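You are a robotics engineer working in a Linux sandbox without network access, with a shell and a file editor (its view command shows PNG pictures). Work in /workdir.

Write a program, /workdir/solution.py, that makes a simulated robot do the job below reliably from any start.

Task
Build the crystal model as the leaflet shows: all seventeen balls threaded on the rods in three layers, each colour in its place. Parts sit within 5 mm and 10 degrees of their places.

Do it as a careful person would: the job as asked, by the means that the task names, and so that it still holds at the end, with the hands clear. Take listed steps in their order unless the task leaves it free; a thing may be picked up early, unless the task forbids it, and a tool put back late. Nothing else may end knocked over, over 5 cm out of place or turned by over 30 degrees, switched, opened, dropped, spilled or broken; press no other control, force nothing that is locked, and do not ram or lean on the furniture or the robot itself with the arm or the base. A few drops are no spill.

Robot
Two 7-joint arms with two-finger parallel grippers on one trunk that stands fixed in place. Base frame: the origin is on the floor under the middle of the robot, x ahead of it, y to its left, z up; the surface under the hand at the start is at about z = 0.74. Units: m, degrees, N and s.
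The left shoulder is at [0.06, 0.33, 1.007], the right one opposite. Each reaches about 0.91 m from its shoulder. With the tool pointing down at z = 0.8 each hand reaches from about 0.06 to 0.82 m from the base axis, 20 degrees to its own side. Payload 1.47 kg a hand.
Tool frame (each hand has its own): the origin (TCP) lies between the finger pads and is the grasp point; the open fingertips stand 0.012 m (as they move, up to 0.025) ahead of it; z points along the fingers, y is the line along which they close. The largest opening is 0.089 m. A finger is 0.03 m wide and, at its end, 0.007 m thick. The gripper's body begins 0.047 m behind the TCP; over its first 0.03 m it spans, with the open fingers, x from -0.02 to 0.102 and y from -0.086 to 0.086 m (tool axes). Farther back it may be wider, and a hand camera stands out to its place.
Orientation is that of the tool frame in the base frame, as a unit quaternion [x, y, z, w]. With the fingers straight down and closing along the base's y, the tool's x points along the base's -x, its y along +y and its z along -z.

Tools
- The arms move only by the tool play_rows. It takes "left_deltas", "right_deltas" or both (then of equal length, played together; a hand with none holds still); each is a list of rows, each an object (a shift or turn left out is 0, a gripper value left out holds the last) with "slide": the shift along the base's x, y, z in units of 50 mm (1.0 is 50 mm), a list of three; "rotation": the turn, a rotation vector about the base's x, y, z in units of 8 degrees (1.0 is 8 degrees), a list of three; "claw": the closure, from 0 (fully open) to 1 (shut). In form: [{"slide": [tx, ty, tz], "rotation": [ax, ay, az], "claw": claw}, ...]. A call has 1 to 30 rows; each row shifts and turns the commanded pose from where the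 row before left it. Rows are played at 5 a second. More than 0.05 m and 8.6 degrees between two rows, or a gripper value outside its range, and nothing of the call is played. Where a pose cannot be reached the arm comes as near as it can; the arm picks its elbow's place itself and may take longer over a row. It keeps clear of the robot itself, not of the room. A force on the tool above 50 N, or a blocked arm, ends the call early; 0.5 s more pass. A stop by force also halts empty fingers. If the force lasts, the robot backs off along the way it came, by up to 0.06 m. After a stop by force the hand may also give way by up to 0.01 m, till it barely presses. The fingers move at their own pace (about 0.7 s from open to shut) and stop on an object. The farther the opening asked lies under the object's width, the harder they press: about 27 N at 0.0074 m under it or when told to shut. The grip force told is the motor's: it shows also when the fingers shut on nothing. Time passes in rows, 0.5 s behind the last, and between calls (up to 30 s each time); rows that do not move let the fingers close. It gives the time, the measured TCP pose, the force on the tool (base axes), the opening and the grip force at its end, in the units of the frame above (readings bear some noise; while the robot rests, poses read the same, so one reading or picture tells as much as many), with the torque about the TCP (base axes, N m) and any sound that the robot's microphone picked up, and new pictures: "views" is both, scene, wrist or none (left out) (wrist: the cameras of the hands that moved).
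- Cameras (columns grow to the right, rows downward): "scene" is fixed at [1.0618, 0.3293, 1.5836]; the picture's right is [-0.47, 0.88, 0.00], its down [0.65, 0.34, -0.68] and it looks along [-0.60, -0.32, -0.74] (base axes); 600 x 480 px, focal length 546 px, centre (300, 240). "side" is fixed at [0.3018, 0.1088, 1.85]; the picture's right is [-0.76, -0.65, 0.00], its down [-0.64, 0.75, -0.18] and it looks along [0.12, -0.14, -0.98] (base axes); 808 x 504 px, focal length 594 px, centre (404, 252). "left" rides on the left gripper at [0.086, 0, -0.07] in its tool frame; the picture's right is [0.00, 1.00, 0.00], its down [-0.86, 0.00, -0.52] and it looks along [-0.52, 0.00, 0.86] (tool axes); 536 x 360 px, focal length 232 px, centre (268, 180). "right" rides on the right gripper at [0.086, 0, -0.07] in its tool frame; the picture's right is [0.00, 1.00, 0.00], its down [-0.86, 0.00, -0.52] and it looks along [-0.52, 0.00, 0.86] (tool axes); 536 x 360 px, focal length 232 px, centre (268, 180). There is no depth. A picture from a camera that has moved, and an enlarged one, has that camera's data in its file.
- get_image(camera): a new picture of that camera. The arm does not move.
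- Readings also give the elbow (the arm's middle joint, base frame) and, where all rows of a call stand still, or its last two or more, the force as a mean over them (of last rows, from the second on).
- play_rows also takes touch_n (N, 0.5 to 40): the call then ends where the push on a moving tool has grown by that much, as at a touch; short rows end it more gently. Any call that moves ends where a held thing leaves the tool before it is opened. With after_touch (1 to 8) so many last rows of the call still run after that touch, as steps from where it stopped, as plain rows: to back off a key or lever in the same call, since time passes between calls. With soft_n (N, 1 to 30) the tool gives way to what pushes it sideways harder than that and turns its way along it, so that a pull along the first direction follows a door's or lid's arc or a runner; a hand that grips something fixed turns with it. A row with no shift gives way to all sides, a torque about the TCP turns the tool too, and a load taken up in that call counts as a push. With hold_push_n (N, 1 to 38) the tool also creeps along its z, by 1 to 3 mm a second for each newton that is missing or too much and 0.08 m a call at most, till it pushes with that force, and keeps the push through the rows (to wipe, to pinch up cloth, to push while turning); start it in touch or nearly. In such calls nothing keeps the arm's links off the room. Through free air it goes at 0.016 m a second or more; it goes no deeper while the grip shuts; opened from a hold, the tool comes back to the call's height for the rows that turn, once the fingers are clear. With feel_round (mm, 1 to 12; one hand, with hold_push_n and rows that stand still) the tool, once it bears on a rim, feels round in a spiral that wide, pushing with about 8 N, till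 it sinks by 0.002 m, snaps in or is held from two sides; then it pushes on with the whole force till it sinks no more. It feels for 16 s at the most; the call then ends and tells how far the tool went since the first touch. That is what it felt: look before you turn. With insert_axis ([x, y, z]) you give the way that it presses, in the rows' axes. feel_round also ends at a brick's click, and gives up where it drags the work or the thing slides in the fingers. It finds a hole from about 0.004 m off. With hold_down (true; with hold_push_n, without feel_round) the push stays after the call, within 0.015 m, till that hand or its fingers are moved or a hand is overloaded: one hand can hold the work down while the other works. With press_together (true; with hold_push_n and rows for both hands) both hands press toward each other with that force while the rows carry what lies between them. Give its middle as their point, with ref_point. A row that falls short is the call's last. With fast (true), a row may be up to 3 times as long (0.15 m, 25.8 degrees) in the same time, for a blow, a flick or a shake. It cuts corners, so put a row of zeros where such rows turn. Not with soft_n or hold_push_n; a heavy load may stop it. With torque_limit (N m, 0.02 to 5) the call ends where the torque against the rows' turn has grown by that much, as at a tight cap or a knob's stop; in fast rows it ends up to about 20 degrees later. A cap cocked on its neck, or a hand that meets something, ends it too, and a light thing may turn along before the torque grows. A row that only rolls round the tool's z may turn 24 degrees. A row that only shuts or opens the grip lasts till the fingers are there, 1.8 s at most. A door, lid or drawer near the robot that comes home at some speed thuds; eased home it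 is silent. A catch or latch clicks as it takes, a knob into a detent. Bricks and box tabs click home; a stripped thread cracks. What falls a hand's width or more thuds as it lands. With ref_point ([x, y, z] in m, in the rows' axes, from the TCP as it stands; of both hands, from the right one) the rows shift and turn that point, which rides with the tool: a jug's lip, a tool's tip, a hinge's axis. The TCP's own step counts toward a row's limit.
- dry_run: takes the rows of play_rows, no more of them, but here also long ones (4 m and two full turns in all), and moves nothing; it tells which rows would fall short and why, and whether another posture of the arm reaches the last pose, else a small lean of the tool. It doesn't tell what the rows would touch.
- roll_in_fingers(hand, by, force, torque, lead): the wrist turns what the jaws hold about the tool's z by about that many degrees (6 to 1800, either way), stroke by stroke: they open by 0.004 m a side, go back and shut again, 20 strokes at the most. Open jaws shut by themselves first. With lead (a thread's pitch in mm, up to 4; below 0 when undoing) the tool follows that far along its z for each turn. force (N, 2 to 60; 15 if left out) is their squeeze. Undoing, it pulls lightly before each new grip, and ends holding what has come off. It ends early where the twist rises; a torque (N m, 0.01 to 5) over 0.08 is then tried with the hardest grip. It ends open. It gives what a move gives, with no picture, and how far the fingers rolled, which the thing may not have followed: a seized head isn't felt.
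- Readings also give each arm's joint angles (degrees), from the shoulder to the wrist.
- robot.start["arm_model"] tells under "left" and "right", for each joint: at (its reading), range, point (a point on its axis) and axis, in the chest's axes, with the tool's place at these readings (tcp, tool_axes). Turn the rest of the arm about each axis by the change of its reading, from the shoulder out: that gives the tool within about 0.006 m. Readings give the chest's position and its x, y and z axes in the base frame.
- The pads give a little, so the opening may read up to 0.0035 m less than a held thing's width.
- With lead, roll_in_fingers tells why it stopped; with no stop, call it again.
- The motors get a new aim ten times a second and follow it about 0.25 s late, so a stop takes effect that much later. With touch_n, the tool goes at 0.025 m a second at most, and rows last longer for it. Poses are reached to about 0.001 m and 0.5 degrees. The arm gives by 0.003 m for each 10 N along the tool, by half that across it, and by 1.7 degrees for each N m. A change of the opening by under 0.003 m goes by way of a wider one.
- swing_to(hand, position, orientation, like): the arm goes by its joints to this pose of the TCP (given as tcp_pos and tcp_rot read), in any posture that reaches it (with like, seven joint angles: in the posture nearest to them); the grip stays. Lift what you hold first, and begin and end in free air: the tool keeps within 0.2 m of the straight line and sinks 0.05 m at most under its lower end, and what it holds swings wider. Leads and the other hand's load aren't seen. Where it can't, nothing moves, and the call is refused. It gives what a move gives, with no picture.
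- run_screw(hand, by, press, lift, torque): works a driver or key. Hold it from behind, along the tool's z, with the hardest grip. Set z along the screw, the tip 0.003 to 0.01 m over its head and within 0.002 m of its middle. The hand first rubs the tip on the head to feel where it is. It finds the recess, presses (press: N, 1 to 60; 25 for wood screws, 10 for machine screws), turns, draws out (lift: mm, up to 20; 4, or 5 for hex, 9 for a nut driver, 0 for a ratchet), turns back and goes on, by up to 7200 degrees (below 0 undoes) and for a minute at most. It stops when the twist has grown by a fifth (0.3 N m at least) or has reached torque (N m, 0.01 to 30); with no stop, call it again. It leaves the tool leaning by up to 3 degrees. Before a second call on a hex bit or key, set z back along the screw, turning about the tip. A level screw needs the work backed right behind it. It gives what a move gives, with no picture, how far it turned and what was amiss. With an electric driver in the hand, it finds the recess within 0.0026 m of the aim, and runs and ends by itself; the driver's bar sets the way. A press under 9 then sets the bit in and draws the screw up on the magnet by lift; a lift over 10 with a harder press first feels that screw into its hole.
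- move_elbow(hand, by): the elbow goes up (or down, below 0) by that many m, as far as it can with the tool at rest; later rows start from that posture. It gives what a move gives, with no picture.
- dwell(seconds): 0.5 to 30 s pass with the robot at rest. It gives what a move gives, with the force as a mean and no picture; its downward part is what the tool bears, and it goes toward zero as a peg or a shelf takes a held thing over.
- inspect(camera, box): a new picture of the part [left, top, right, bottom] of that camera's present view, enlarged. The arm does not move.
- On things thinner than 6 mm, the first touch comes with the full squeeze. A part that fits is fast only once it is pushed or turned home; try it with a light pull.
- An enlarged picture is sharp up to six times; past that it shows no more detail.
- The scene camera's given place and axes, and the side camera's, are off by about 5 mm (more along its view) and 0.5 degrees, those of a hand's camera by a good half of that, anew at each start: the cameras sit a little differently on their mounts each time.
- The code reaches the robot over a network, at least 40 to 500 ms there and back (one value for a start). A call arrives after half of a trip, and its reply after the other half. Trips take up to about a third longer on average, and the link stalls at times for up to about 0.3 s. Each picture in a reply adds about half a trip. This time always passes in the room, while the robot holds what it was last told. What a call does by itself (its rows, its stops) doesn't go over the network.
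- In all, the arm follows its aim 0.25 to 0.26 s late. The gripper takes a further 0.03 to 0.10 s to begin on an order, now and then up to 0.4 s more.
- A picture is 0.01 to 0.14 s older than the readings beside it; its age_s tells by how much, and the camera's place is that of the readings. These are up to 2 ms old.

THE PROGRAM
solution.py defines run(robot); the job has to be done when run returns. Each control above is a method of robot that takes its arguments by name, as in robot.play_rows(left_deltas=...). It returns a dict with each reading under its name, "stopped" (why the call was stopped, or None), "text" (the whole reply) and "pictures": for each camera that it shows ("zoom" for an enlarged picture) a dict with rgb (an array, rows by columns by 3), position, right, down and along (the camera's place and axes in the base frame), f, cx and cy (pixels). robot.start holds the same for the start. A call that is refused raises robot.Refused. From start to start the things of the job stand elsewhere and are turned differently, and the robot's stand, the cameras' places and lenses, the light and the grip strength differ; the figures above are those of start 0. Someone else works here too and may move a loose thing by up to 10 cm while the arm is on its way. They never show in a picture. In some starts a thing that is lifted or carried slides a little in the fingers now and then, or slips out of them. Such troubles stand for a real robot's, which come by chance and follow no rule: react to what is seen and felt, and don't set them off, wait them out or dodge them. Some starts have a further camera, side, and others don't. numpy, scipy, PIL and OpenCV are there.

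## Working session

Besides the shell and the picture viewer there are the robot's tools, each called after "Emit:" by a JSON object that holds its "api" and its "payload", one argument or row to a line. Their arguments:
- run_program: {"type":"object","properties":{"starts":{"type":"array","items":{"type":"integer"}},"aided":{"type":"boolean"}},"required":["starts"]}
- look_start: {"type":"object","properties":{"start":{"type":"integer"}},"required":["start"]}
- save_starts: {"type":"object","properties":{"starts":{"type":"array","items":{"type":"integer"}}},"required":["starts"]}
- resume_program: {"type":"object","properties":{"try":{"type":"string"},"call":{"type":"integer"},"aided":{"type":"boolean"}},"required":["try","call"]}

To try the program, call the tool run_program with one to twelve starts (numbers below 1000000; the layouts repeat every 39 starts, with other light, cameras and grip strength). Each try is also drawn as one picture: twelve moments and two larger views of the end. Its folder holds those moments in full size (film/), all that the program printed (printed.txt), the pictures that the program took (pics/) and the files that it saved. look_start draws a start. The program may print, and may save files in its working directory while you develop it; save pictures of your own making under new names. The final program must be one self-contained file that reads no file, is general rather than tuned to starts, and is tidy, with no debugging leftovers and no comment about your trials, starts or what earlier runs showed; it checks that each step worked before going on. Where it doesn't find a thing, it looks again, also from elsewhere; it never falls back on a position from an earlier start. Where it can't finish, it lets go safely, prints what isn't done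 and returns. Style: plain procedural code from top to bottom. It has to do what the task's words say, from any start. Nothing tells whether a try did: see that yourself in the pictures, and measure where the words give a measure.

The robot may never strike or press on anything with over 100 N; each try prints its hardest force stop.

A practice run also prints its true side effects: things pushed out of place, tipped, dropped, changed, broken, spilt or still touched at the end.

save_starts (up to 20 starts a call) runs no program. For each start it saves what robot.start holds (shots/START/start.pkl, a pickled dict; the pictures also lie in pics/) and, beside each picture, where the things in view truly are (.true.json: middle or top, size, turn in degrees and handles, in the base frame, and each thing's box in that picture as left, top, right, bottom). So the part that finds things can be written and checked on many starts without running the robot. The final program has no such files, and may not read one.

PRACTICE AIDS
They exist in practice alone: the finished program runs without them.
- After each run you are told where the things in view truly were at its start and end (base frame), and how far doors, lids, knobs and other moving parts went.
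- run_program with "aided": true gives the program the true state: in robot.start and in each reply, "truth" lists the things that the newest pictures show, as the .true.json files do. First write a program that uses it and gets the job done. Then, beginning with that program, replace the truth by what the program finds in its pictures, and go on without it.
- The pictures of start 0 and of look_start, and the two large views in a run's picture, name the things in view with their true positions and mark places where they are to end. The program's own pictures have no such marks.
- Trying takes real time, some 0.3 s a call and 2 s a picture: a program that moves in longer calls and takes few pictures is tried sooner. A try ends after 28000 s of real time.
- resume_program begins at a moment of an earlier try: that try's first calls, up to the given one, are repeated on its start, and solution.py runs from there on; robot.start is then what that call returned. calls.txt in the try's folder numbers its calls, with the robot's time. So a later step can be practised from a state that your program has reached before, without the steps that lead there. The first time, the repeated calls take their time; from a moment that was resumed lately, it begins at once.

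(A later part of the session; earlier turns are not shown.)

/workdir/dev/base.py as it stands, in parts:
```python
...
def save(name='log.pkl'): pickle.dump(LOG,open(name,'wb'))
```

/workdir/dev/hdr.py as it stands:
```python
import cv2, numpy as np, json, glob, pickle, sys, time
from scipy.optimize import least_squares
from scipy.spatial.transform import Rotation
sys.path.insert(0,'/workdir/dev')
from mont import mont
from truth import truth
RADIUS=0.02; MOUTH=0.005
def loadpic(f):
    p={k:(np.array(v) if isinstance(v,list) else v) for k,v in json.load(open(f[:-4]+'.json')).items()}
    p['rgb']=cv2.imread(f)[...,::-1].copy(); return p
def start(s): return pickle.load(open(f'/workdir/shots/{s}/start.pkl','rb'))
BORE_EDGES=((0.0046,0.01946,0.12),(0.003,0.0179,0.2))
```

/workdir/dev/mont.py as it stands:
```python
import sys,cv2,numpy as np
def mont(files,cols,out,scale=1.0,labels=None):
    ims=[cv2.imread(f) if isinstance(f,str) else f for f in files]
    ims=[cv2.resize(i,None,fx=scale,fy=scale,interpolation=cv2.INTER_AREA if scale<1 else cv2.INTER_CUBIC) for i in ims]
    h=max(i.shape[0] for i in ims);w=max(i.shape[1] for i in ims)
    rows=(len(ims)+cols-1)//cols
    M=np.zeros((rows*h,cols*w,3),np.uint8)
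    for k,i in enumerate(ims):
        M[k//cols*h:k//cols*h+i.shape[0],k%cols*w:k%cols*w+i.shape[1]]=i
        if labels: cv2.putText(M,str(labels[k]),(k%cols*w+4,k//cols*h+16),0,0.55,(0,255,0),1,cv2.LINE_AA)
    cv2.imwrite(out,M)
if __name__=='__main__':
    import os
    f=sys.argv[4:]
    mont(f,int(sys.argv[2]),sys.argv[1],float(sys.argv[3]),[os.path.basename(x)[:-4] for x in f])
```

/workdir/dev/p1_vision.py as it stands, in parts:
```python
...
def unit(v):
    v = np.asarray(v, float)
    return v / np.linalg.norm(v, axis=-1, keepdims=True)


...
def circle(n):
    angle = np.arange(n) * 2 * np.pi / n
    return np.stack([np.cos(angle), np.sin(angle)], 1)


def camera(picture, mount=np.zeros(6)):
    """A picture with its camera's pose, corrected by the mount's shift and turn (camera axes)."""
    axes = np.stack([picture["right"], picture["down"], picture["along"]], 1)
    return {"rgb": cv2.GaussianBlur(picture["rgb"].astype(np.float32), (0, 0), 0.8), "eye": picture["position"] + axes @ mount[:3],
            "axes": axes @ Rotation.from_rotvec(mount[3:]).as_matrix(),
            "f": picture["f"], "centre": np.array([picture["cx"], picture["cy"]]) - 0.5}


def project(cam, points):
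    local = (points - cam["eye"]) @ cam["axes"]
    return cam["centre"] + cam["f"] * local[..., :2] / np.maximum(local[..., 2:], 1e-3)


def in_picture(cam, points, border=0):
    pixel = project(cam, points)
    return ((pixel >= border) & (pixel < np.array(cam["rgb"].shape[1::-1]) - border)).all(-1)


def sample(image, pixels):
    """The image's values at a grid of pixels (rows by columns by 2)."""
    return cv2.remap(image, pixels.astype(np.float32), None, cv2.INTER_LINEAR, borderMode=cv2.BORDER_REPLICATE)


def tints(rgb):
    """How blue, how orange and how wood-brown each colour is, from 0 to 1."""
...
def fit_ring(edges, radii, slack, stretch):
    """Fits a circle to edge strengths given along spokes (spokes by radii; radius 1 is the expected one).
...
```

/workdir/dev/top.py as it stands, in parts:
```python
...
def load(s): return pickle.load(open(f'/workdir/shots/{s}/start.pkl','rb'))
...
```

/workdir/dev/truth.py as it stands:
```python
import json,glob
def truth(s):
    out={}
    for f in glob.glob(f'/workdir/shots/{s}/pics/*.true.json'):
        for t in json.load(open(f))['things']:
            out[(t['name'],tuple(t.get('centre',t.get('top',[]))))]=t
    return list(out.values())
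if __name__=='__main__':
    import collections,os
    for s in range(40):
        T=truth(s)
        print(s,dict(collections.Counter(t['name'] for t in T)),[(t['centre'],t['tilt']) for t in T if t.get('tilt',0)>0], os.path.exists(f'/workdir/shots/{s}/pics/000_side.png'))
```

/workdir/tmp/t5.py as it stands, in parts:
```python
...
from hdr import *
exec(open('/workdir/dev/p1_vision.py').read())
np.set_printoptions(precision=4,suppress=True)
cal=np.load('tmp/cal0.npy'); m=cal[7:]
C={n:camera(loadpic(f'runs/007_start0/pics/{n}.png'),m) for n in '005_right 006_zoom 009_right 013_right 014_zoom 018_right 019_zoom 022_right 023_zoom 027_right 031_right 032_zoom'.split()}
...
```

```bash
cd /workdir; cat > tmp/t6.py <<'E'
import sys,re; sys.path.insert(0,'/workdir/dev')
from hdr import *
Rot=Rotation
np.set_printoptions(precision=1,suppress=True,linewidth=200)
def fkj(model,q):
    pts=np.array(model['point']+[model['tcp']],float); ax=np.array(model['axis'],float); M=np.array(model['tool_axes'],float).T
    ax/=np.linalg.norm(ax,axis=1)[:,None]
    for i in range(7):
        R=Rot.from_rotvec(ax[i]*np.radians(q[i]-model['at'][i])).as_matrix()
        pts[i+1:]=pts[i]+(pts[i+1:]-pts[i])@R.T
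        ax[i+1:]=ax[i+1:]@R.T; M=R@M
    J=np.vstack([np.cross(ax,pts[7]-pts[:7]).T,ax.T])
    return pts,M,J
def track(model,q0,q1,W=np.ones(7),n=24):
    p0,M0,_=fkj(model,q0); p1,M1,_=fkj(model,q1)
    w=Rot.from_matrix(M1@M0.T).as_rotvec(); q=np.array(q0,float)
    for k in range(1,n+3):
        s=min(1,k/n); p,M,J=fkj(model,q)
        e=np.r_[p0[7]+(p1[7]-p0[7])*s-p[7],Rot.from_matrix(Rot.from_rotvec(w*s).as_matrix()@M0@M.T).as_rotvec()]
        q+=np.degrees(W*(J.T@np.linalg.solve(J*W@J.T+1e-8*np.eye(6),e)))
    return q
if __name__=='__main__':
  for run,s in (('008_start31',31),('008_start33',33),('006_start0',0),('005_start0',0)):
    m=start(s)['arm_model']['right']
    Q=[np.array(eval(x)) for l in open(f'runs/{run}/printed.txt') if not l.startswith('left') for x in re.findall(r'\[(?:-?[\d.]+, ){6}-?[\d.]+\]',l)]
    for a,b in list(zip(Q,Q[1:]))[:22]:
        q=track(m,a,b)
        print(a,b,'j1 change',round(b[0]-a[0],1),'pred err',(q-b)[[0,2,4,6]])
    print()
E
python3 tmp/t6.py
```

```text
[  40.9  -12.5   -2.2  112.    -0.5   80.6 -141.2] [ 32.9   6.   -5.7 112.6   0.8  61.6 -92.9] j1 change -8.0 pred err [ 0.8 -0.9  0.1 -0.1]
[ 32.9   6.   -5.7 112.6   0.8  61.6 -92.9] [ 32.9   5.9  -5.7 112.8   0.7  61.4 -92.9] j1 change 0.0 pred err [ 0. -0.  0. -0.]
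[ 32.9   5.9  -5.7 112.8   0.7  61.4 -92.9] [ 24.5   2.4 -14.3 129.4   1.1  48.2 -50.5] j1 change -8.4 pred err [ 1.  -1.   0.1 -0. ]
[ 24.5   2.4 -14.3 129.4   1.1  48.2 -50.5] [ 19.8 -11.  -12.  147.7  -3.5  43.3  10.7] j1 change -4.7 pred err [ 0.8 -0.8 -0.2  0.2]
[ 19.8 -11.  -12.  147.7  -3.5  43.3  10.7] [ 21.3 -23.9 -12.4 161.   -7.5  42.8  15.5] j1 change 1.5 pred err [-2.3  2.5  1.5 -1.1]
[ 21.3 -23.9 -12.4 161.   -7.5  42.8  15.5] [ 18.4 -26.1  -8.1 163.8  -6.2  43.   -1. ] j1 change -2.9 pred err [ 5.6 -6.2 -4.   3. ]
[ 18.4 -26.1  -8.1 163.8  -6.2  43.   -1. ] [ 18.4 -26.1  -8.2 163.8  -6.2  43.   -0.9] j1 change 0.0 pred err [-0.1  0.1  0.  -0. ]
[ 18.4 -26.1  -8.2 163.8  -6.2  43.   -0.9] [  7.8 -34.8   4.6 170.1   4.   45.5  52. ] j1 change -10.6 pred err [ 0.4 -0.5 -0.4  0.3]
[  7.8 -34.8   4.6 170.1   4.   45.5  52. ] [ -3.3 -35.8  17.4 170.2  15.4  45.7 103.5] j1 change -11.1 pred err [ 0.4 -0.4 -0.4  0.3]
[ -3.3 -35.8  17.4 170.2  15.4  45.7 103.5] [  5.8  -0.4  24.3 123.4   0.9  57.8  72.9] j1 change 9.1 pred err [ 0. -0. -0.  0.]
[  5.8  -0.4  24.3 123.4   0.9  57.8  72.9] [ 31.1  55.8  25.3  41.9 -20.2  86.4  51.2] j1 change 25.3 pred err [-0.3  0.9 -0.8  0.2]
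[ 31.1  55.8  25.3  41.9 -20.2  86.4  51.2] [  1.6   0.1  28.8 122.7  -0.1  58.1  33.9] j1 change -29.5 pred err [-1.4  1.4 -0.   0. ]
[  1.6   0.1  28.8 122.7  -0.1  58.1  33.9] [  8.1 -10.6  33.1 149.8   9.1  40.4  37.2] j1 change 6.5 pred err [-0.4  0.4  0.1 -0.1]
[  8.1 -10.6  33.1 149.8   9.1  40.4  37.2] [ -4.1 -27.4  11.6 165.    7.5  43.1   4.2] j1 change -12.2 pred err [ 1.2 -1.3 -0.9  0.7]
[ -4.1 -27.4  11.6 165.    7.5  43.1   4.2] [-10.3  10.8  14.4 118.9  -2.9  51.7  49.2] j1 change -6.2 pred err [-0.5  0.5 -0.1  0.1]
[-10.3  10.8  14.4 118.9  -2.9  51.7  49.2] [ -4.9  10.3   8.3 119.4  -0.9  50.6 107.2] j1 change 5.4 pred err [-0.8  0.8 -0.2  0.1]
[ -4.9  10.3   8.3 119.4  -0.9  50.6 107.2] [ -4.4   9.8   4.1 120.2   0.3  49.8 133. ] j1 change 0.5 pred err [-0.3  0.3 -0.1  0.1]
[ -4.4   9.8   4.1 120.2   0.3  49.8 133. ] [ -9.8  11.    0.  118.6   1.1  50.2 123. ] j1 change -5.4 pred err [-0.4  0.4 -0.1  0.1]
[ -9.8  11.    0.  118.6   1.1  50.2 123. ] [ -1.3  10.    4.7 119.7   0.   50.  136.8] j1 change 8.5 pred err [-0.4  0.5 -0.1  0.1]

[  30.     8.5   10.4   94.8   -1.6   76.8 -139.4] [ 24.8   6.3   2.9 112.5  -0.4  61.3 -92.3] j1 change -5.2 pred err [ 0.7 -0.8  0.1 -0.1]
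[ 24.8   6.3   2.9 112.5  -0.4  61.3 -92.3] [ 24.8   6.3   2.9 112.5  -0.4  61.3 -92.4] j1 change 0.0 pred err [-0.  0. -0.  0.]
[ 24.8   6.3   2.9 112.5  -0.4  61.3 -92.4] [ 16.4   2.1  -6.3 129.5   0.4  48.3 -50. ] j1 change -8.4 pred err [ 0.6 -0.6  0.  -0. ]
[ 16.4   2.1  -6.3 129.5   0.4  48.3 -50. ] [ 12.6 -10.7  -4.5 148.   -1.3  42.5   9.3] j1 change -3.8 pred err [ 0.4 -0.4 -0.1  0.1]
[ 12.6 -10.7  -4.5 148.   -1.3  42.5   9.3] [ 12.4 -24.2  -3.2 161.3  -2.1  42.7  10.9] j1 change -0.2 pred err [ 0.2 -0.2 -0.1  0.1]
[ 12.4 -24.2  -3.2 161.3  -2.1  42.7  10.9] [ 15.7 -30.2  -5.6 167.6  -5.4  43.3 -24. ] j1 change 3.3 pred err [ 3.2 -3.7 -2.7  2. ]
[ 15.7 -30.2  -5.6 167.6  -5.4  43.3 -24. ] [ 15.8 -30.2  -5.6 167.6  -5.5  43.3 -24. ] j1 change 0.1 pred err [-0.1  0.1  0.  -0. ]
[ 15.8 -30.2  -5.6 167.6  -5.5  43.3 -24. ] [  5.7 -34.2   7.1 169.8   5.7  45.4  28.8] j1 change -10.1 pred err [ 0.2 -0.2 -0.2  0.1]
[  5.7 -34.2   7.1 169.8   5.7  45.4  28.8] [ -5.  -36.2  19.1 169.9  16.8  46.4  79.9] j1 change -10.7 pred err [ 0.1 -0.1 -0.1  0.1]
[ -5.  -36.2  19.1 169.9  16.8  46.4  79.9] [  3.7   0.1  26.7 122.9   0.5  58.2  51.2] j1 change 8.7 pred err [-0.2  0.2 -0.   0. ]
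[  3.7   0.1  26.7 122.9   0.5  58.2  51.2] [ 30.1  55.1  26.9  43.5 -22.   85.9  29.6] j1 change 26.4 pred err [-0.4  1.  -0.8  0.3]
[ 30.1  55.1  26.9  43.5 -22.   85.9  29.6] [ -0.6  -0.2  31.3 122.9  -0.4  58.2  12.1] j1 change -30.7 pred err [-1.3  1.3  0.  -0. ]
[ -0.6  -0.2  31.3 122.9  -0.4  58.2  12.1] [  5.9 -10.6  35.4 149.5   9.   40.5  15. ] j1 change 6.5 pred err [-0.5  0.5  0.2 -0.1]
[  5.9 -10.6  35.4 149.5   9.   40.5  15. ] [ -5.6 -28.2  13.7 165.3   8.5  43.2 -18.6] j1 change -11.5 pred err [ 1.4 -1.5 -1.1  0.8]
[ -5.6 -28.2  13.7 165.3   8.5  43.2 -18.6] [-12.5  11.   16.6 119.1  -3.9  51.6  27. ] j1 change -6.9 pred err [-0.7  0.7 -0.2  0.1]
[-12.5  11.   16.6 119.1  -3.9  51.6  27. ] [ -6.9  10.7  10.6 118.9  -1.   51.2  85.1] j1 change 5.6 pred err [-0.8  0.8 -0.2  0.1]
[ -6.9  10.7  10.6 118.9  -1.   51.2  85.1] [ -6.5   9.7   6.3 120.3   0.3  50.  110.6] j1 change 0.4 pred err [-0.3  0.4 -0.1  0.1]
[ -6.5   9.7   6.3 120.3   0.3  50.  110.6] [-10.7  10.3   3.  119.5   0.8  50.3 102.9] j1 change -4.2 pred err [-0.3  0.3 -0.1  0.1]
[-10.7  10.3   3.  119.5   0.8  50.3 102.9] [ -3.6  10.2   6.9 119.6   0.   50.2 114.1] j1 change 7.1 pred err [-0.4  0.5 -0.1  0.1]

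[ 56.5 -27.7 -32.8 133.3 -15.5  71.5 -58. ] [ 52.8 -19.3 -48.8 151.9 -21.4  43.  -68.3] j1 change -3.7 pred err [-0.1  0.1  0.1 -0.1]
[ 52.8 -19.3 -48.8 151.9 -21.4  43.  -68.3] [ 62.7  -0.9 -58.1 155.5  -0.6  25.1 -85.2] j1 change 9.9 pred err [ 0.4 -0.4 -0.   0. ]
[ 62.7  -0.9 -58.1 155.5  -0.6  25.1 -85.2] [ 62.8  -1.  -57.7 155.8  -2.3  24.6 -82.7] j1 change 0.1 pred err [ 0. -0. -0.  0.]
[ 62.8  -1.  -57.7 155.8  -2.3  24.6 -82.7] [ 62.6  -1.3 -57.7 156.   -2.9  24.6 -82.4] j1 change -0.2 pred err [ 0.1 -0.1 -0.   0. ]
[ 62.6  -1.3 -57.7 156.   -2.9  24.6 -82.4] [ 52.4 -30.5 -44.5 146.6 -24.5  58.4 -64.7] j1 change -10.2 pred err [-1.9  1.6  1.3 -1.1]
[ 52.4 -30.5 -44.5 146.6 -24.5  58.4 -64.7] [ 58.1  38.8 -34.8  77.5  22.1  70.7 -68.1] j1 change 5.7 pred err [ 1.  -1.6  1.1 -0.6]
[ 58.1  38.8 -34.8  77.5  22.1  70.7 -68.1] [ 58.5  38.  -34.9  78.7  21.8  70.3 -68.2] j1 change 0.4 pred err [ 0.1 -0.1  0.1 -0. ]
[ 58.5  38.  -34.9  78.7  21.8  70.3 -68.2] [ 58.5  37.7 -34.9  79.2  22.1  69.7 -68. ] j1 change 0.0 pred err [ 0. -0.  0. -0.]
[ 58.5  37.7 -34.9  79.2  22.1  69.7 -68. ] [ 59.6  38.3 -36.2  80.5  23.3  68.3 -68.9] j1 change 1.1 pred err [-0.9  1.4 -1.   0.5]
[ 59.6  38.3 -36.2  80.5  23.3  68.3 -68.9] [ 58.1  37.  -35.9  73.7  21.3  76.  -67.6] j1 change -1.5 pred err [ 0.5 -0.9  0.6 -0.3]
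[ 58.1  37.  -35.9  73.7  21.3  76.  -67.6] [ 64.6 -21.  -44.7 153.  -21.   44.1 -52.9] j1 change 6.5 pred err [-1.1  1.1  0.7 -0.5]
[ 64.6 -21.  -44.7 153.  -21.   44.1 -52.9] [ 73.6  -0.4 -53.  155.7  -0.5  24.7 -69. ] j1 change 9.0 pred err [ 0.6 -0.6 -0.   0. ]
[ 73.6  -0.4 -53.  155.7  -0.5  24.7 -69. ] [ 73.5  -1.1 -52.8 156.   -1.9  24.7 -67.2] j1 change -0.1 pred err [ 0.1 -0.1 -0.   0. ]
[ 73.5  -1.1 -52.8 156.   -1.9  24.7 -67.2] [ 73.3  -1.7 -52.9 156.1  -3.   24.9 -67. ] j1 change -0.2 pred err [-0.  0.  0. -0.]
[ 73.3  -1.7 -52.9 156.1  -3.   24.9 -67. ] [ 64.5 -28.8 -40.9 147.  -22.2  57.5 -50.4] j1 change -8.8 pred err [-1.1  1.   0.7 -0.6]
[ 64.5 -28.8 -40.9 147.  -22.2  57.5 -50.4] [ 61.2  35.  -41.1  86.   24.1  68.3 -73.9] j1 change -3.3 pred err [-0.  0. -0.  0.]
[ 61.2  35.  -41.1  86.   24.1  68.3 -73.9] [ 61.1  35.2 -40.9  85.5  24.2  68.3 -73.4] j1 change -0.1 pred err [ 0.1 -0.1  0.1 -0.1]
[ 61.1  35.2 -40.9  85.5  24.2  68.3 -73.4] [ 61.2  35.3 -40.9  85.6  24.   68.  -73.6] j1 change 0.1 pred err [ 0. -0.  0. -0.]
[ 61.2  35.3 -40.9  85.6  24.   68.  -73.6] [ 60.9  35.6 -40.3  86.4  24.1  66.9 -73.7] j1 change -0.3 pred err [ 0.3 -0.4  0.3 -0.2]
[ 60.9  35.6 -40.3  86.4  24.1  66.9 -73.7] [ 60.2  33.  -40.6  81.7  21.7  73.1 -72.2] j1 change -0.7 pred err [ 0.6 -0.9  0.5 -0.3]
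[ 60.2  33.  -40.6  81.7  21.7  73.1 -72.2] [ 80.9  -1.7 -45.9 139.9  -1.6  41.5 -53.7] j1 change 20.7 pred err [ 0.3 -0.3 -0.   0. ]
[ 80.9  -1.7 -45.9 139.9  -1.6  41.5 -53.7] [ 77.5  11.9 -40.8 142.2  15.9  29.8 -66.5] j1 change -3.4 pred err [ 0.6 -0.6  0.3 -0.2]

[  78.2  -36.7  -46.8  127.   -26.2   80.9 -137.9] [  60.9   46.1  -52.    61.9   34.6   86.4 -163.3] j1 change -17.3 pred err [ 0.2 -0.6  0.5 -0.2]
[  60.9   46.1  -52.    61.9   34.6   86.4 -163.3] [ 72.7  46.2 -68.   74.4  42.2  85.5 -80.6] j1 change 11.8 pred err [ 0.4 -1.2  1.1 -0.5]
[ 72.7  46.2 -68.   74.4  42.2  85.5 -80.6] [ 78.9  54.5 -80.9  73.9  53.8  92.4   7.1] j1 change 6.2 pred err [-0.1  0.6 -0.6  0.2]
[ 78.9  54.5 -80.9  73.9  53.8  92.4   7.1] [  69.9   30.7  -69.3  102.1   61.7   75.9 -108.2] j1 change -9.0 pred err [ 0. -0.  0. -0.]
[  69.9   30.7  -69.3  102.1   61.7   75.9 -108.2] [  20.5   66.2  -41.3   20.7   64.1  113.  -116.8] j1 change -49.4 pred err [ 1.2 -2.7  1.8 -1. ]
[  20.5   66.2  -41.3   20.7   64.1  113.  -116.8] [  98.7   44.   -77.4   86.8   27.1   71.4 -126.8] j1 change 78.2 pred err [6760.8 3930.1 4456.  5412.7]
[  98.7   44.   -77.4   86.8   27.1   71.4 -126.8] [  43.   -31.6  -19.8  157.  -173.4   45.5  -38. ] j1 change -55.7 pred err [  62.5  -73.4  171.8 -122.4]
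[  43.   -31.6  -19.8  157.  -173.4   45.5  -38. ] [  64.1  -39.   -41.1  157.5 -171.5   47.6   36.3] j1 change 21.1 pred err [ 3.1 -3.2  0.2 -3. ]
```

```bash
cd /workdir; cat > tmp/t7.py <<'E'
exec(open('tmp/t5.py').read().split("B=np.array")[0])
A=np.array([0.7698,-0.1837,0.746]); Bq=np.array([0.7655,0.240,0.746])
u=unit(Bq-A); out=[]
def rect(c,lean):
    n=np.array([u[1],-u[0],0]); v=n*np.sin(np.radians(lean))+np.array([0,0,1])*np.cos(np.radians(lean))
    U,V=np.meshgrid(np.arange(0.25,-0.25,-0.001),np.arange(0.32,-0.03,-0.001))
    P=(A+Bq)/2+U[...,None]*u+V[...,None]*v
    im=sample(c['rgb'],project(c,P))[...,::-1].clip(0,255).astype(np.uint8).copy()
    for k in range(0,500,50): cv2.line(im,(k,340),(k,350),(0,255,0))
    for k in range(20,350,50): cv2.line(im,(0,k),(10,k),(0,255,0))
    return im
s=start(0)['pictures']
for lean in (25,28):
  out+=[rect(c,lean) for c in (C['006_zoom'],C['023_zoom'],camera(s['side']))]
out+=[rect(camera(s['right'],m),28),rect(camera(s['scene']),28)]
L=pickle.load(open('runs/005_start0/log.pkl','rb'))
c=camera([l for l in L if l['tag']=='rods'][0]['pic'],m)
X,Y=np.meshgrid(np.arange(0.0875,-0.0875,-0.0005),np.arange(0.125,-0.125,-0.0005),indexing='ij')
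out.append(sample(C['013_right']['rgb'],project(C['013_right'],np.stack([X+cal[0],Y+cal[1],X*0+cal[4]],-1)))[...,::-1].astype(np.uint8).copy())
mont(out,3,'tmp/a.png')
E
python3 tmp/t7.py
```

```text
(no output)
```

View /workdir/tmp/a.png

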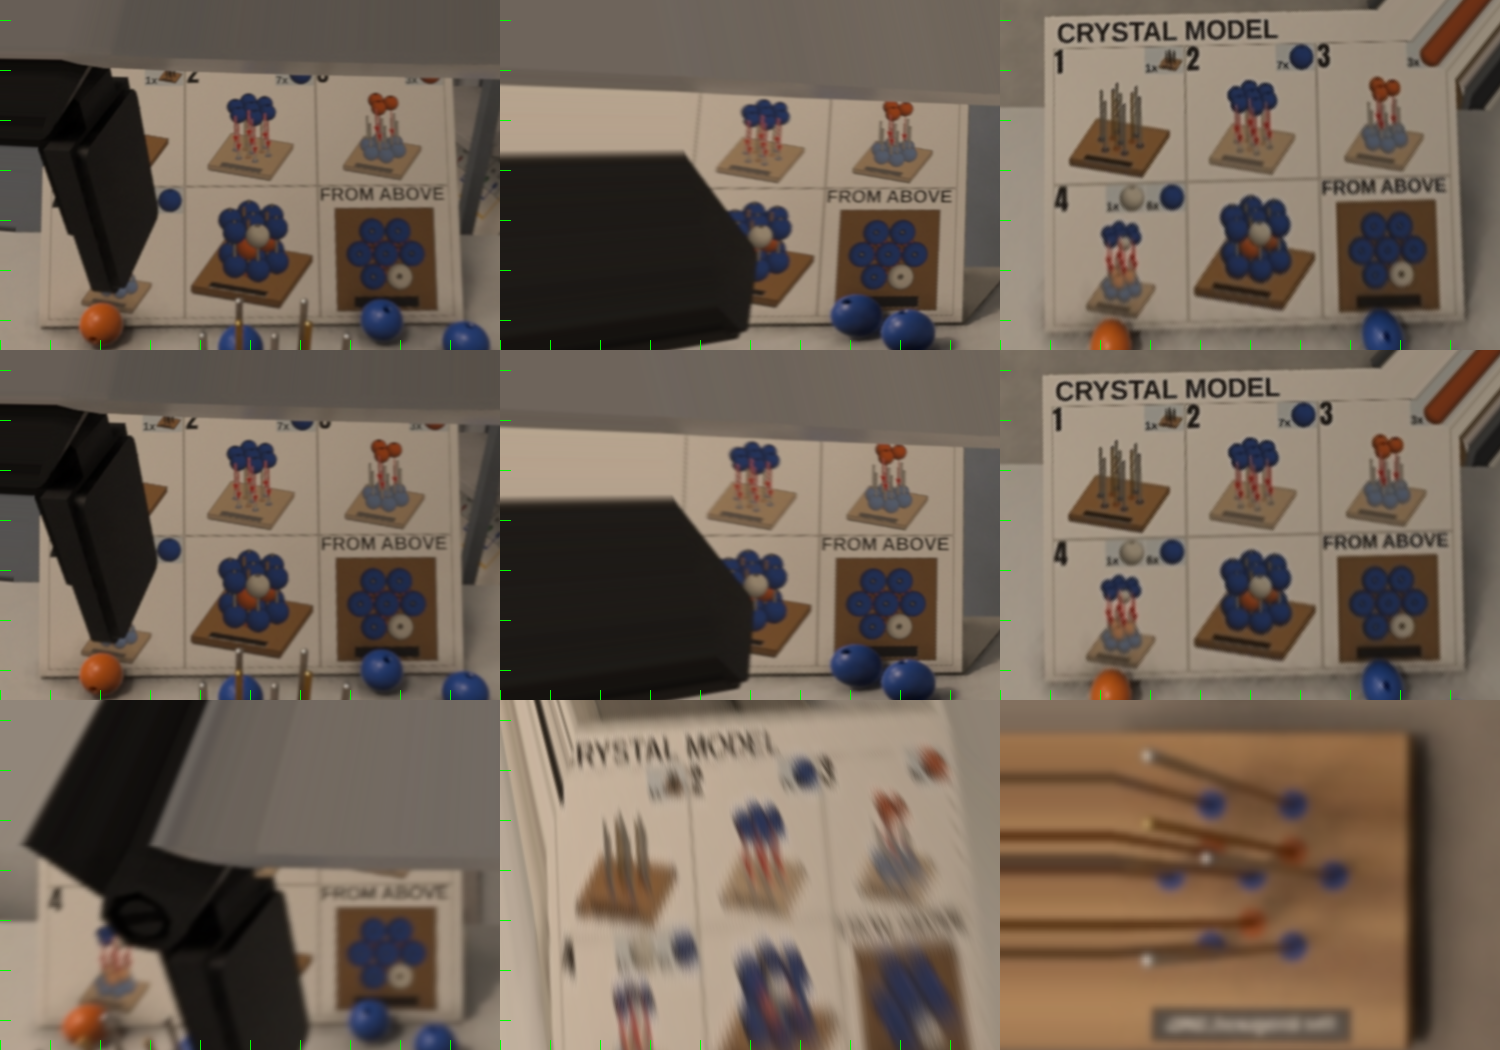

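```bash
cd /workdir; cat > dev/p0_head.py <<'E'
"""Builds the crystal model: threads seventeen balls on the ten rods, layer by layer, as the leaflet shows.

Lengths are in m and angles in radians. A hand's pose is six numbers: the place of its TCP, how far it leans
about the base's x and y, and its yaw, which is not wrapped, so that the wrist never turns through its stop.
"""
from types import SimpleNamespace

import cv2
import numpy as np
from scipy.optimize import least_squares
from scipy.spatial.transform import Rotation

HANDS = {"left": 1, "right": -1}
UP = np.array([0.0, 0.0, 1.0])
DOWN = Rotation.from_quat([0, 1, 0, 0])

# A ball: its radius, half its length along the bore, and the rims of the bore's mouth (radius, level, contrast).
RADIUS = 0.02
HALF_BORE = 0.0195
BORE_EDGES = ((0.0046, 0.01946, 0.12), (0.003, 0.0179, 0.2))

# The kit, measured from the foot of its middle rod; x points away from the label.
PITCH = 0.041
BLUE_RODS = [(0.0, 0.0, 0.0)] + [(PITCH * np.cos(a), PITCH * np.sin(a), 0.0) for a in np.radians([30, -30, 90, -90, 150, -150])]
ORANGE_RODS = [(PITCH * np.cos(a) / 3 ** 0.5, PITCH * np.sin(a) / 3 ** 0.5, 0.0) for a in np.radians([60, -60, 180])]
ROD_LENGTH = 0.1083
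ROD_RADIUS = 0.0025
DOT_RADIUS = 0.007
LABEL = [(-0.075, y, 0.0) for y in (-0.04, -0.02, 0.0, 0.02, 0.04)]
PEGS = [(x, side * y, -0.004) for x in (-0.075, 0.0, 0.075) for y in (0.136, 0.205, 0.2745) for side in (1, -1)]
TABLE_LEVEL, TRAY_LEVEL = -0.0234, -0.0154
TRAY_HALF = np.array([0.119, 0.329])
BASE_HALF = np.array([0.086, 0.08])
BENCH_HALF = np.array([0.46, 0.59])
# Its blocks: x and y of the middle, half length, half width, level of the top.
BLOCKS = np.array([[0, 0, *TRAY_HALF, TRAY_LEVEL], [0, 0, *BASE_HALF, 0],
                   [0, 0.325, 0.051, 0.007, 0.001], [0, -0.325, 0.051, 0.007, 0.001]])

# The leaflet's steps: the rod, the colour, and how high the ball's middle comes to rest.
STEPS = ([(rod, "blue", 0.0195) for rod in BLUE_RODS] + [(rod, "orange", 0.0517) for rod in ORANGE_RODS]
         + [(rod, "blue", 0.084) for rod in BLUE_RODS[:-1]] + [(BLUE_RODS[-1], "white", 0.084)])
# The leaflet itself: how far it leans back, its size, and its blue patches (along its foot, up the sheet, radius).
LEAFLET_LEAN = np.radians(28)
LEAFLET_SIZE = (0.425, 0.31)
LEAFLET_PATCHES = np.array([(-0.137, 0.072, 0.036), (-0.001, 0.09, 0.038), (-0.001, 0.219, 0.017),
                            (0.13, 0.089, 0.013), (0.08, 0.125, 0.012), (-0.052, 0.263, 0.012)])

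TABLE_HEIGHT = 0.74

E
cat > dev/p2_kit.py <<'E'


# ---------------------------------------------------------------- the kit and the leaflet

def grid(*ranges):
    """All combinations of the given values, one to a row."""
    return np.stack(np.meshgrid(*ranges, indexing="ij"), -1).reshape(-1, len(ranges))


def steps(reach, step):
    return np.arange(-reach, reach + 1e-9, step)


def from_frame(frame, points):
    """Points of an upright frame (x, y, z, yaw; or of many such frames) in the robot's base frame."""
    x, y, z = np.moveaxis(np.asarray(points, float), -1, 0)
    x0, y0, z0, yaw = np.moveaxis(frame, -1, 0)[..., None] if frame.ndim > 1 else frame
    cos, sin = np.cos(yaw), np.sin(yaw)
    return np.stack([x0 + cos * x - sin * y, y0 + sin * x + cos * y, z0 + z], -1)


def to_frame(frame, points):
    cos, sin = np.cos(frame[3]), np.sin(frame[3])
    return (points - frame[:3]) @ np.array([[cos, -sin, 0], [sin, cos, 0], [0, 0, 1]])


def warmth(rgb):
    return np.log((rgb[..., 0] + 4) / (rgb[..., 2] + 4))


def best_frame(layers, frames, points, weights):
    """The frame in which weighted points best match the layers (a camera and an image each), and its score."""
    scores = []
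    for some in np.array_split(frames, len(frames) // 4000 + 1):
        placed = from_frame(some, points).astype(np.float32)
        scores.append(sum((sample(image, project(cam, placed)) * in_picture(cam, placed)) @ weights for cam, image in layers))
    scores = np.concatenate(scores)
    return frames[np.argmax(scores)], scores.max()


def patch_pattern(patches, spokes):
    """Points inside and around round patches (x, y, radius), with weights for which a plain match scores 1."""
    rings = [(x + reach * cos, y + reach * sin, sign * radius ** 0.5) for x, y, radius in patches
             for reach, sign in ((0.7 * radius, 1), (1.2 * radius + 0.003, -1)) for cos, sin in circle(spokes)]
    rings = np.array(rings)
    return rings[:, :2], 2 * rings[:, 2] / np.abs(rings[:, 2]).sum()


def spot_base(cams):
    """About where the wooden base stands: the square of its size that is most warmly coloured against its border."""
    rows, columns = np.arange(0.2, 1.05, 0.005), steps(0.65, 0.005)
    points = grid(rows, columns, [TABLE_HEIGHT - TABLE_LEVEL]).reshape(len(rows), len(columns), 3)
    total = 0
    for cam in cams:
        colours = sample(cam["rgb"], project(cam, points))
        warm = (warmth(colours) - np.median(warmth(cam["rgb"]))).clip(0, 0.4) * in_picture(cam, points)
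        total = total + cv2.blur(warm, (31, 31)) - cv2.blur(warm, (45, 45))
    return points[np.unravel_index(np.argmax(total), total.shape)], total.max()


def match_base(cam, guess, reach, yaws):
    """The kit's frame near a guess, from its blue dots and black label, and how well it matches (up to about 1)."""
    dots, weights = patch_pattern([(x, y, DOT_RADIUS) for x, y, _ in BLUE_RODS], 4)
    dots = np.column_stack([dots, np.zeros(len(dots))])
    frame = np.array(guess)
    for shifts, turns in ((steps(reach, 0.003), steps(min(yaws, np.pi / 6), 0.07)), (steps(0.003, 0.001), steps(0.06, 0.02))):
        frame, score = best_frame([(cam, -warmth(cam["rgb"]))], frame + grid(shifts, shifts, [0], turns), dots, weights)
    if yaws > np.pi / 6:
        frames = frame + grid([0], [0], [0], np.arange(-2, 4) * np.pi / 3)
        frame, _ = best_frame([(cam, -warmth(cam["rgb"]))], frames, LABEL, np.ones(len(LABEL)))
    return frame, score


def fit_dots(cam, frame):
    """For each blue dot whose outline shows plainly: the rod, and the pixel of its middle."""
    radii = 1 + steps(0.7, 0.03)
    found = []
    for rod in BLUE_RODS:
        middle = from_frame(frame, rod)
        spokes = np.column_stack([circle(48), np.zeros(48)]) * DOT_RADIUS
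        warm = warmth(sample(cam["rgb"], project(cam, middle + spokes[:, None] * radii[:, None])))
        shift, _, share = fit_ring(np.gradient(warm, axis=1), radii, 0.3, 0.12)
        if share > 0.5:
            found.append((rod, project(cam, middle + DOT_RADIUS * np.append(shift, 0))))
    return found


def fit_mounts(sightings, frame):
    """The kit's frame and the error of each hand camera's mount that explain the sightings of the dots best.

    A sighting is a hand, its picture's uncorrected camera, and the dots found in it. Also gives the typical miss.
    """
    def misses(values):
        mounts = dict(zip(HANDS, values[4:].reshape(2, 6)))
        found = []
        for hand, cam, dots in sightings:
            cam = remounted(cam, mounts[hand])
            rods, pixels = map(np.array, zip(*dots))
            found.append((project(cam, from_frame(values[:4], rods)) - pixels).ravel() / cam["f"] / 0.0006)
        priors = [[(values[2] + TABLE_LEVEL - TABLE_HEIGHT) / 0.01], values[4:] / np.tile([0.004] * 3 + [0.007] * 3, 2)]
        return np.concatenate(found + priors)

    fit = least_squares(misses, np.append(frame, np.zeros(12)), loss="soft_l1", x_scale=0.001)
    return fit.x[:4], dict(zip(HANDS, fit.x[4:].reshape(2, 6))), np.median(np.abs(fit.fun))


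def match_leaflet(cams, kit):
    """The frame at the middle of the leaflet's foot, somewhere behind the kit, and how well its pictures match."""
    points, weights = patch_pattern(LEAFLET_PATCHES, 6)
    points = points[:, 1:] * [np.sin(LEAFLET_LEAN), 0, np.cos(LEAFLET_LEAN)] + points[:, :1] * [0, 1, 0]
    layers = [(cam, tints(cam["rgb"])["blue"]) for cam in cams]
    frame = np.append(from_frame(kit, [0.22, 0, TABLE_LEVEL]), kit[3])
    for along, aside, turn, step in ((0.1, 0.12, 0.12, 0.01), (0.012, 0.012, 0.06, 0.002)):
        frames = frame + grid(steps(along, step), steps(aside, step), [0], steps(turn, 6 * step))
        frame, score = best_frame(layers, frames, points, weights)
    return frame, score
E
python3 - <<'E'
s=open('/workdir/dev/p1_vision.py').read()
a=s.index('def camera(');b=s.index('def project(')
s=s[:a]+'''def camera(picture):
    """A picture, slightly smoothed, with its camera's data."""
    return {"rgb": cv2.GaussianBlur(picture["rgb"].astype(np.float32), (0, 0), 0.8), "eye": np.array(picture["position"]),
            "axes": np.stack([picture["right"], picture["down"], picture["along"]], 1),
            "f": picture["f"], "centre": np.array([picture["cx"], picture["cy"]]) - 0.5}


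def remounted(cam, mount):
    """The camera, corrected by its mount's shift and turn (in its own axes)."""
    return {**cam, "eye": cam["eye"] + cam["axes"] @ mount[:3], "axes": cam["axes"] @ cv2.Rodrigues(mount[3:])[0]}


'''+s[b:]
open('/workdir/dev/p1_vision.py','w').write(s)
E
cat > dev/lib.py <<'E'
import sys; sys.path.insert(0,'/workdir/dev')
from hdr import *
import glob as _g
for _f in sorted(_g.glob('/workdir/dev/p[0-9]_*.py')): exec(compile(open(_f).read(),_f,'exec'))
np.set_printoptions(precision=4,suppress=True,linewidth=200)
E
cat > tmp/t8.py <<'E'
exec(open('/workdir/dev/lib.py').read())
b=np.load('tmp/bases.npy'); out=[];K=[]
for i in range(40):
    s=start(i); cams={k:camera(p) for k,p in s['pictures'].items()}
    t=time.time(); p,sc=spot_base(cams.values()); t1=time.time()
    kit=np.r_[p,0]
    f,ls=match_leaflet(cams.values(),kit); t2=time.time()
    each=[match_leaflet([c],kit) for c in cams.values()]
    print(i,len(cams),p[:2],round(sc,2),(p[:2]-b[i%39][:2]).round(3),'leaf',f[[0,1,3]]-kit[[0,1,3]],round(ls,2),[(k[0:2],round(e[1],2),int(1000*(e[0][0]-f[0]))) for k,e in zip(cams,each)],round(t1-t,2),round(t2-t1,2))
    K.append(np.r_[kit,f])
np.save('tmp/rough.npy',K)
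E
python3 tmp/t8.py 2>&1 | sed 's/np.float64//g'
```

```text
0 4 [0.565 0.02 ] 0.46 [-0.005  0.002] leaf [ 0.198  0.008 -0.   ] 1.18 [('sc', (0.19), -62), ('ri', (0.21), 0), ('le', (0.3), 4), ('si', (0.76), 2)] 0.09 0.41
1 4 [ 0.615 -0.08 ] 0.31 [-0.009 -0.002] leaf [ 0.19   0.04  -0.108] 1.71 [('sc', (0.66), -12), ('ri', (0.47), 2), ('le', (0.42), -4), ('si', (0.75), 6)] 0.08 0.41
2 4 [ 0.585 -0.03 ] 0.38 [ 0.015 -0.002] leaf [ 0.17   0.016 -0.   ] 1.09 [('sc', (0.16), -18), ('ri', (0.38), 18), ('le', (0.32), 12), ('si', (0.58), -2)] 0.08 0.32
3 4 [ 0.57  -0.085] 0.47 [-0.008 -0.001] leaf [ 0.186  0.006 -0.012] 1.25 [('sc', (0.35), -32), ('ri', (0.58), -4), ('le', (0.36), -2), ('si', (0.69), 8)] 0.07 0.33
4 4 [ 0.615 -0.03 ] 0.46 [-0.003  0.   ] leaf [ 0.198  0.022 -0.036] 1.74 [('sc', (0.42), 0), ('ri', (0.45), -2), ('le', (0.26), -8), ('si', (0.79), 0)] 0.06 0.25
5 4 [ 0.63 -0.03] 0.47 [ 0.01  -0.002] leaf [ 0.18  0.04 -0.06] 1.4 [('sc', (0.46), 14), ('ri', (0.47), 10), ('le', (0.33), 8), ('si', (0.69), -2)] 0.06 0.33
6 4 [ 0.585 -0.08 ] 0.31 [0.015 0.   ] leaf [0.176 0.006 0.024] 1.3 [('sc', (0.2), -34), ('ri', (0.49), 20), ('le', (0.27), -8), ('si', (0.66), -2)] 0.06 0.34
7 4 [ 0.585 -0.075] 0.46 [ 0.015 -0.003] leaf [ 0.178  0.024 -0.024] 1.25 [('sc', (0.3), 4), ('ri', (0.4), -6), ('le', (0.31), -10), ('si', (0.66), 0)] 0.06 0.32
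8 4 [0.565 0.02 ] 0.42 [ 0.001 -0.002] leaf [ 0.188  0.036 -0.024] 1.61 [('sc', (0.13), -22), ('ri', (0.49), 2), ('le', (0.42), 2), ('si', (0.75), -2)] 0.05 0.28
9 4 [ 0.635 -0.03 ] 0.45 [ 0.015 -0.002] leaf [ 0.176 -0.016 -0.024] 1.79 [('sc', (0.49), 4), ('ri', (0.46), 8), ('le', (0.29), -20), ('si', (0.72), -2)] 0.05 0.26
10 4 [0.57 0.02] 0.45 [0. 0.] leaf [ 0.196 -0.03  -0.   ] 1.54 [('sc', (0.43), 2), ('ri', (0.43), 4), ('le', (0.35), -18), ('si', (0.71), 2)] 0.05 0.31
11 4 [0.575 0.02 ] 0.43 [ 0.005 -0.002] leaf [ 0.19   0.01  -0.024] 1.51 [('sc', (0.42), 6), ('ri', (0.4), -12), ('le', (0.42), 4), ('si', (0.76), -2)] 0.06 0.33
12 4 [ 0.57 -0.03] 0.45 [ 0.    -0.002] leaf [ 0.2   -0.026 -0.024] 1.31 [('sc', (0.15), -38), ('ri', (0.43), 2), ('le', (0.35), 6), ('si', (0.64), -2)] 0.06 0.33
13 4 [ 0.585 -0.075] 0.47 [0.017 0.001] leaf [ 0.178 -0.052 -0.06 ] 1.62 [('sc', (0.22), -49), ('ri', (0.57), 4), ('le', (0.34), 2), ('si', (0.8), -2)] 0.07 0.35
14 4 [0.575 0.07 ] 0.46 [ 0.003 -0.002] leaf [ 0.184 -0.014 -0.   ] 1.84 [('sc', (0.58), 0), ('ri', (0.43), 4), ('le', (0.38), -16), ('si', (0.76), -2)] 0.07 0.34
15 4 [0.57  0.025] 0.44 [ 0.    -0.001] leaf [ 0.19  -0.046  0.012] 1.39 [('sc', (0.19), 8), ('ri', (0.44), -2), ('le', (0.36), -20), ('si', (0.61), 2)] 0.07 0.35
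16 4 [ 0.615 -0.03 ] 0.4 [-0.001 -0.004] leaf [ 0.194 -0.002  0.024] 1.28 [('sc', (0.53), -22), ('ri', (0.36), -2), ('le', (0.3), 0), ('si', (0.58), 2)] 0.07 0.33
17 4 [ 0.615 -0.03 ] 0.43 [-0.001 -0.002] leaf [ 0.192 -0.     0.012] 1.46 [('sc', (0.71), -10), ('ri', (0.36), -14), ('le', (0.34), 0), ('si', (0.56), 6)] 0.06 0.34
18 4 [0.565 0.02 ] 0.46 [-0.001 -0.002] leaf [ 0.188  0.002 -0.012] 1.95 [('sc', (0.67), 0), ('ri', (0.38), -6), ('le', (0.42), 0), ('si', (0.59), 0)] 0.06 0.33
19 4 [0.615 0.075] 0.44 [-0.003 -0.001] leaf [ 0.202 -0.008 -0.012] 1.85 [('sc', (0.58), -32), ('ri', (0.51), 4), ('le', (0.38), -20), ('si', (0.78), 0)] 0.06 0.34
20 4 [0.615 0.025] 0.32 [-0.003  0.001] leaf [ 0.192 -0.052  0.06 ] 1.55 [('sc', (0.23), -34), ('ri', (0.51), 2), ('le', (0.27), -4), ('si', (0.72), 4)] 0.05 0.27
21 4 [ 0.565 -0.025] 0.42 [-0.005  0.003] leaf [ 0.194 -0.     0.012] 1.64 [('sc', (0.45), -10), ('ri', (0.46), 2), ('le', (0.36), 8), ('si', (0.69), 0)] 0.05 0.23
22 4 [ 0.585 -0.18 ] 0.35 [ 0.019 -0.004] leaf [ 0.186  0.03  -0.   ] 1.55 [('sc', (0.45), 2), ('ri', (0.55), -10), ('le', (0.32), -16), ('si', (0.68), -2)] 0.05 0.3
23 4 [ 0.57 -0.03] 0.46 [0.002 0.   ] leaf [ 0.192 -0.018 -0.024] 1.56 [('sc', (0.22), 0), ('ri', (0.49), 8), ('le', (0.31), -6), ('si', (0.76), 0)] 0.06 0.33
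24 4 [0.635 0.065] 0.38 [ 0.013 -0.003] leaf [ 0.168  0.042 -0.024] 1.23 [('sc', (0.22), -55), ('ri', (0.37), 12), ('le', (0.33), 0), ('si', (0.6), 0)] 0.06 0.33
25 4 [ 0.665 -0.08 ] 0.44 [-0.001  0.002] leaf [ 0.172 -0.     0.036] 1.37 [('sc', (0.37), -12), ('ri', (0.46), -4), ('le', (0.31), 2), ('si', (0.79), 0)] 0.07 0.37
26 4 [0.585 0.02 ] 0.39 [ 0.013 -0.002] leaf [ 0.17   0.002 -0.024] 0.98 [('sc', (0.23), -26), ('ri', (0.35), -14), ('le', (0.27), -6), ('si', (0.62), 2)] 0.06 0.32
27 4 [0.585 0.02 ] 0.46 [0.015 0.   ] leaf [ 0.184  0.012 -0.   ] 1.75 [('sc', (0.39), 0), ('ri', (0.34), 2), ('le', (0.43), 0), ('si', (0.77), 0)] 0.06 0.31
28 4 [0.59 0.02] 0.45 [0.018 0.002] leaf [ 0.184  0.036 -0.06 ] 1.32 [('sc', (0.19), -34), ('ri', (0.38), -20), ('le', (0.38), 6), ('si', (0.75), 0)] 0.07 0.31
29 4 [0.585 0.025] 0.47 [0.007 0.003] leaf [ 0.18  -0.02   0.036] 1.65 [('sc', (0.79), 14), ('ri', (0.4), -22), ('le', (0.37), -2), ('si', (0.73), -2)] 0.06 0.31
30 4 [0.575 0.07 ] 0.46 [0.001 0.002] leaf [ 0.186 -0.058  0.036] 1.39 [('sc', (0.25), -73), ('ri', (0.57), -2), ('le', (0.27), 0), ('si', (0.61), -2)] 0.05 0.31
31 4 [0.57  0.115] 0.45 [-0.002 -0.005] leaf [ 0.19   0.052 -0.   ] 1.33 [('sc', (0.63), 6), ('ri', (0.29), 14), ('le', (0.43), 0), ('si', (0.56), -2)] 0.05 0.24
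32 4 [ 0.57 -0.08] 0.46 [-0.002 -0.002] leaf [ 0.194  0.068 -0.012] 1.64 [('sc', (0.56), 4), ('ri', (0.32), -4), ('le', (0.38), 8), ('si', (0.78), 0)] 0.05 0.27
33 4 [0.57 0.12] 0.45 [ 0.    -0.002] leaf [ 0.19  -0.018  0.084] 1.42 [('sc', (0.2), -54), ('ri', (0.43), 2), ('le', (0.38), -10), ('si', (0.64), -2)] 0.06 0.31
34 4 [0.565 0.07 ] 0.44 [-0.001 -0.002] leaf [ 0.196 -0.026 -0.024] 1.8 [('sc', (0.65), 10), ('ri', (0.38), 6), ('le', (0.38), -14), ('si', (0.64), 0)] 0.05 0.27
35 4 [ 0.575 -0.075] 0.4 [0.005 0.003] leaf [ 0.198  0.016 -0.024] 1.47 [('sc', (0.18), -67), ('ri', (0.5), 0), ('le', (0.35), 2), ('si', (0.73), 2)] 0.06 0.31
36 4 [0.57 0.07] 0.44 [-0.002  0.   ] leaf [ 0.2    0.02  -0.024] 1.38 [('sc', (0.52), -16), ('ri', (0.36), 10), ('le', (0.37), 4), ('si', (0.6), 2)] 0.05 0.3
37 4 [ 0.57  -0.025] 0.46 [-0.004  0.003] leaf [ 0.182 -0.006  0.048] 1.31 [('sc', (0.39), -2), ('ri', (0.36), -12), ('le', (0.38), 6), ('si', (0.62), 10)] 0.05 0.26
38 4 [0.64 0.07] 0.38 [0.018 0.   ] leaf [ 0.182  0.024 -0.   ] 1.25 [('sc', (0.16), -63), ('ri', (0.38), 2), ('le', (0.37), 0), ('si', (0.73), 0)] 0.06 0.33
39 4 [0.57  0.025] 0.43 [0.    0.007] leaf [0.196 0.01  0.024] 1.72 [('sc', (0.73), 0), ('ri', (0.26), -4), ('le', (0.33), -6), ('si', (0.6), 0)] 0.06 0.33
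```

```bash
cd /workdir; cat > tmp/t9.py <<'E'
exec(open('/workdir/dev/lib.py').read())
K=np.load('tmp/rough.npy'); out=[]
for i in range(40):
    c=camera(start(i)['pictures']['side']); f=K[i,4:]
    U,V=np.meshgrid(np.arange(0.07,-0.22,-0.0015),np.arange(0.16,-0.01,-0.0015))
    P=from_frame(f,np.stack([V*np.sin(LEAFLET_LEAN),U,V*np.cos(LEAFLET_LEAN)],-1))
    out.append(sample(c['rgb'],project(c,P))[...,::-1].clip(0,255).astype(np.uint8).copy())
mont(out,7,'tmp/a.png',1,list(range(40)))
E
python3 tmp/t9.py
```

```text
(no output)
```

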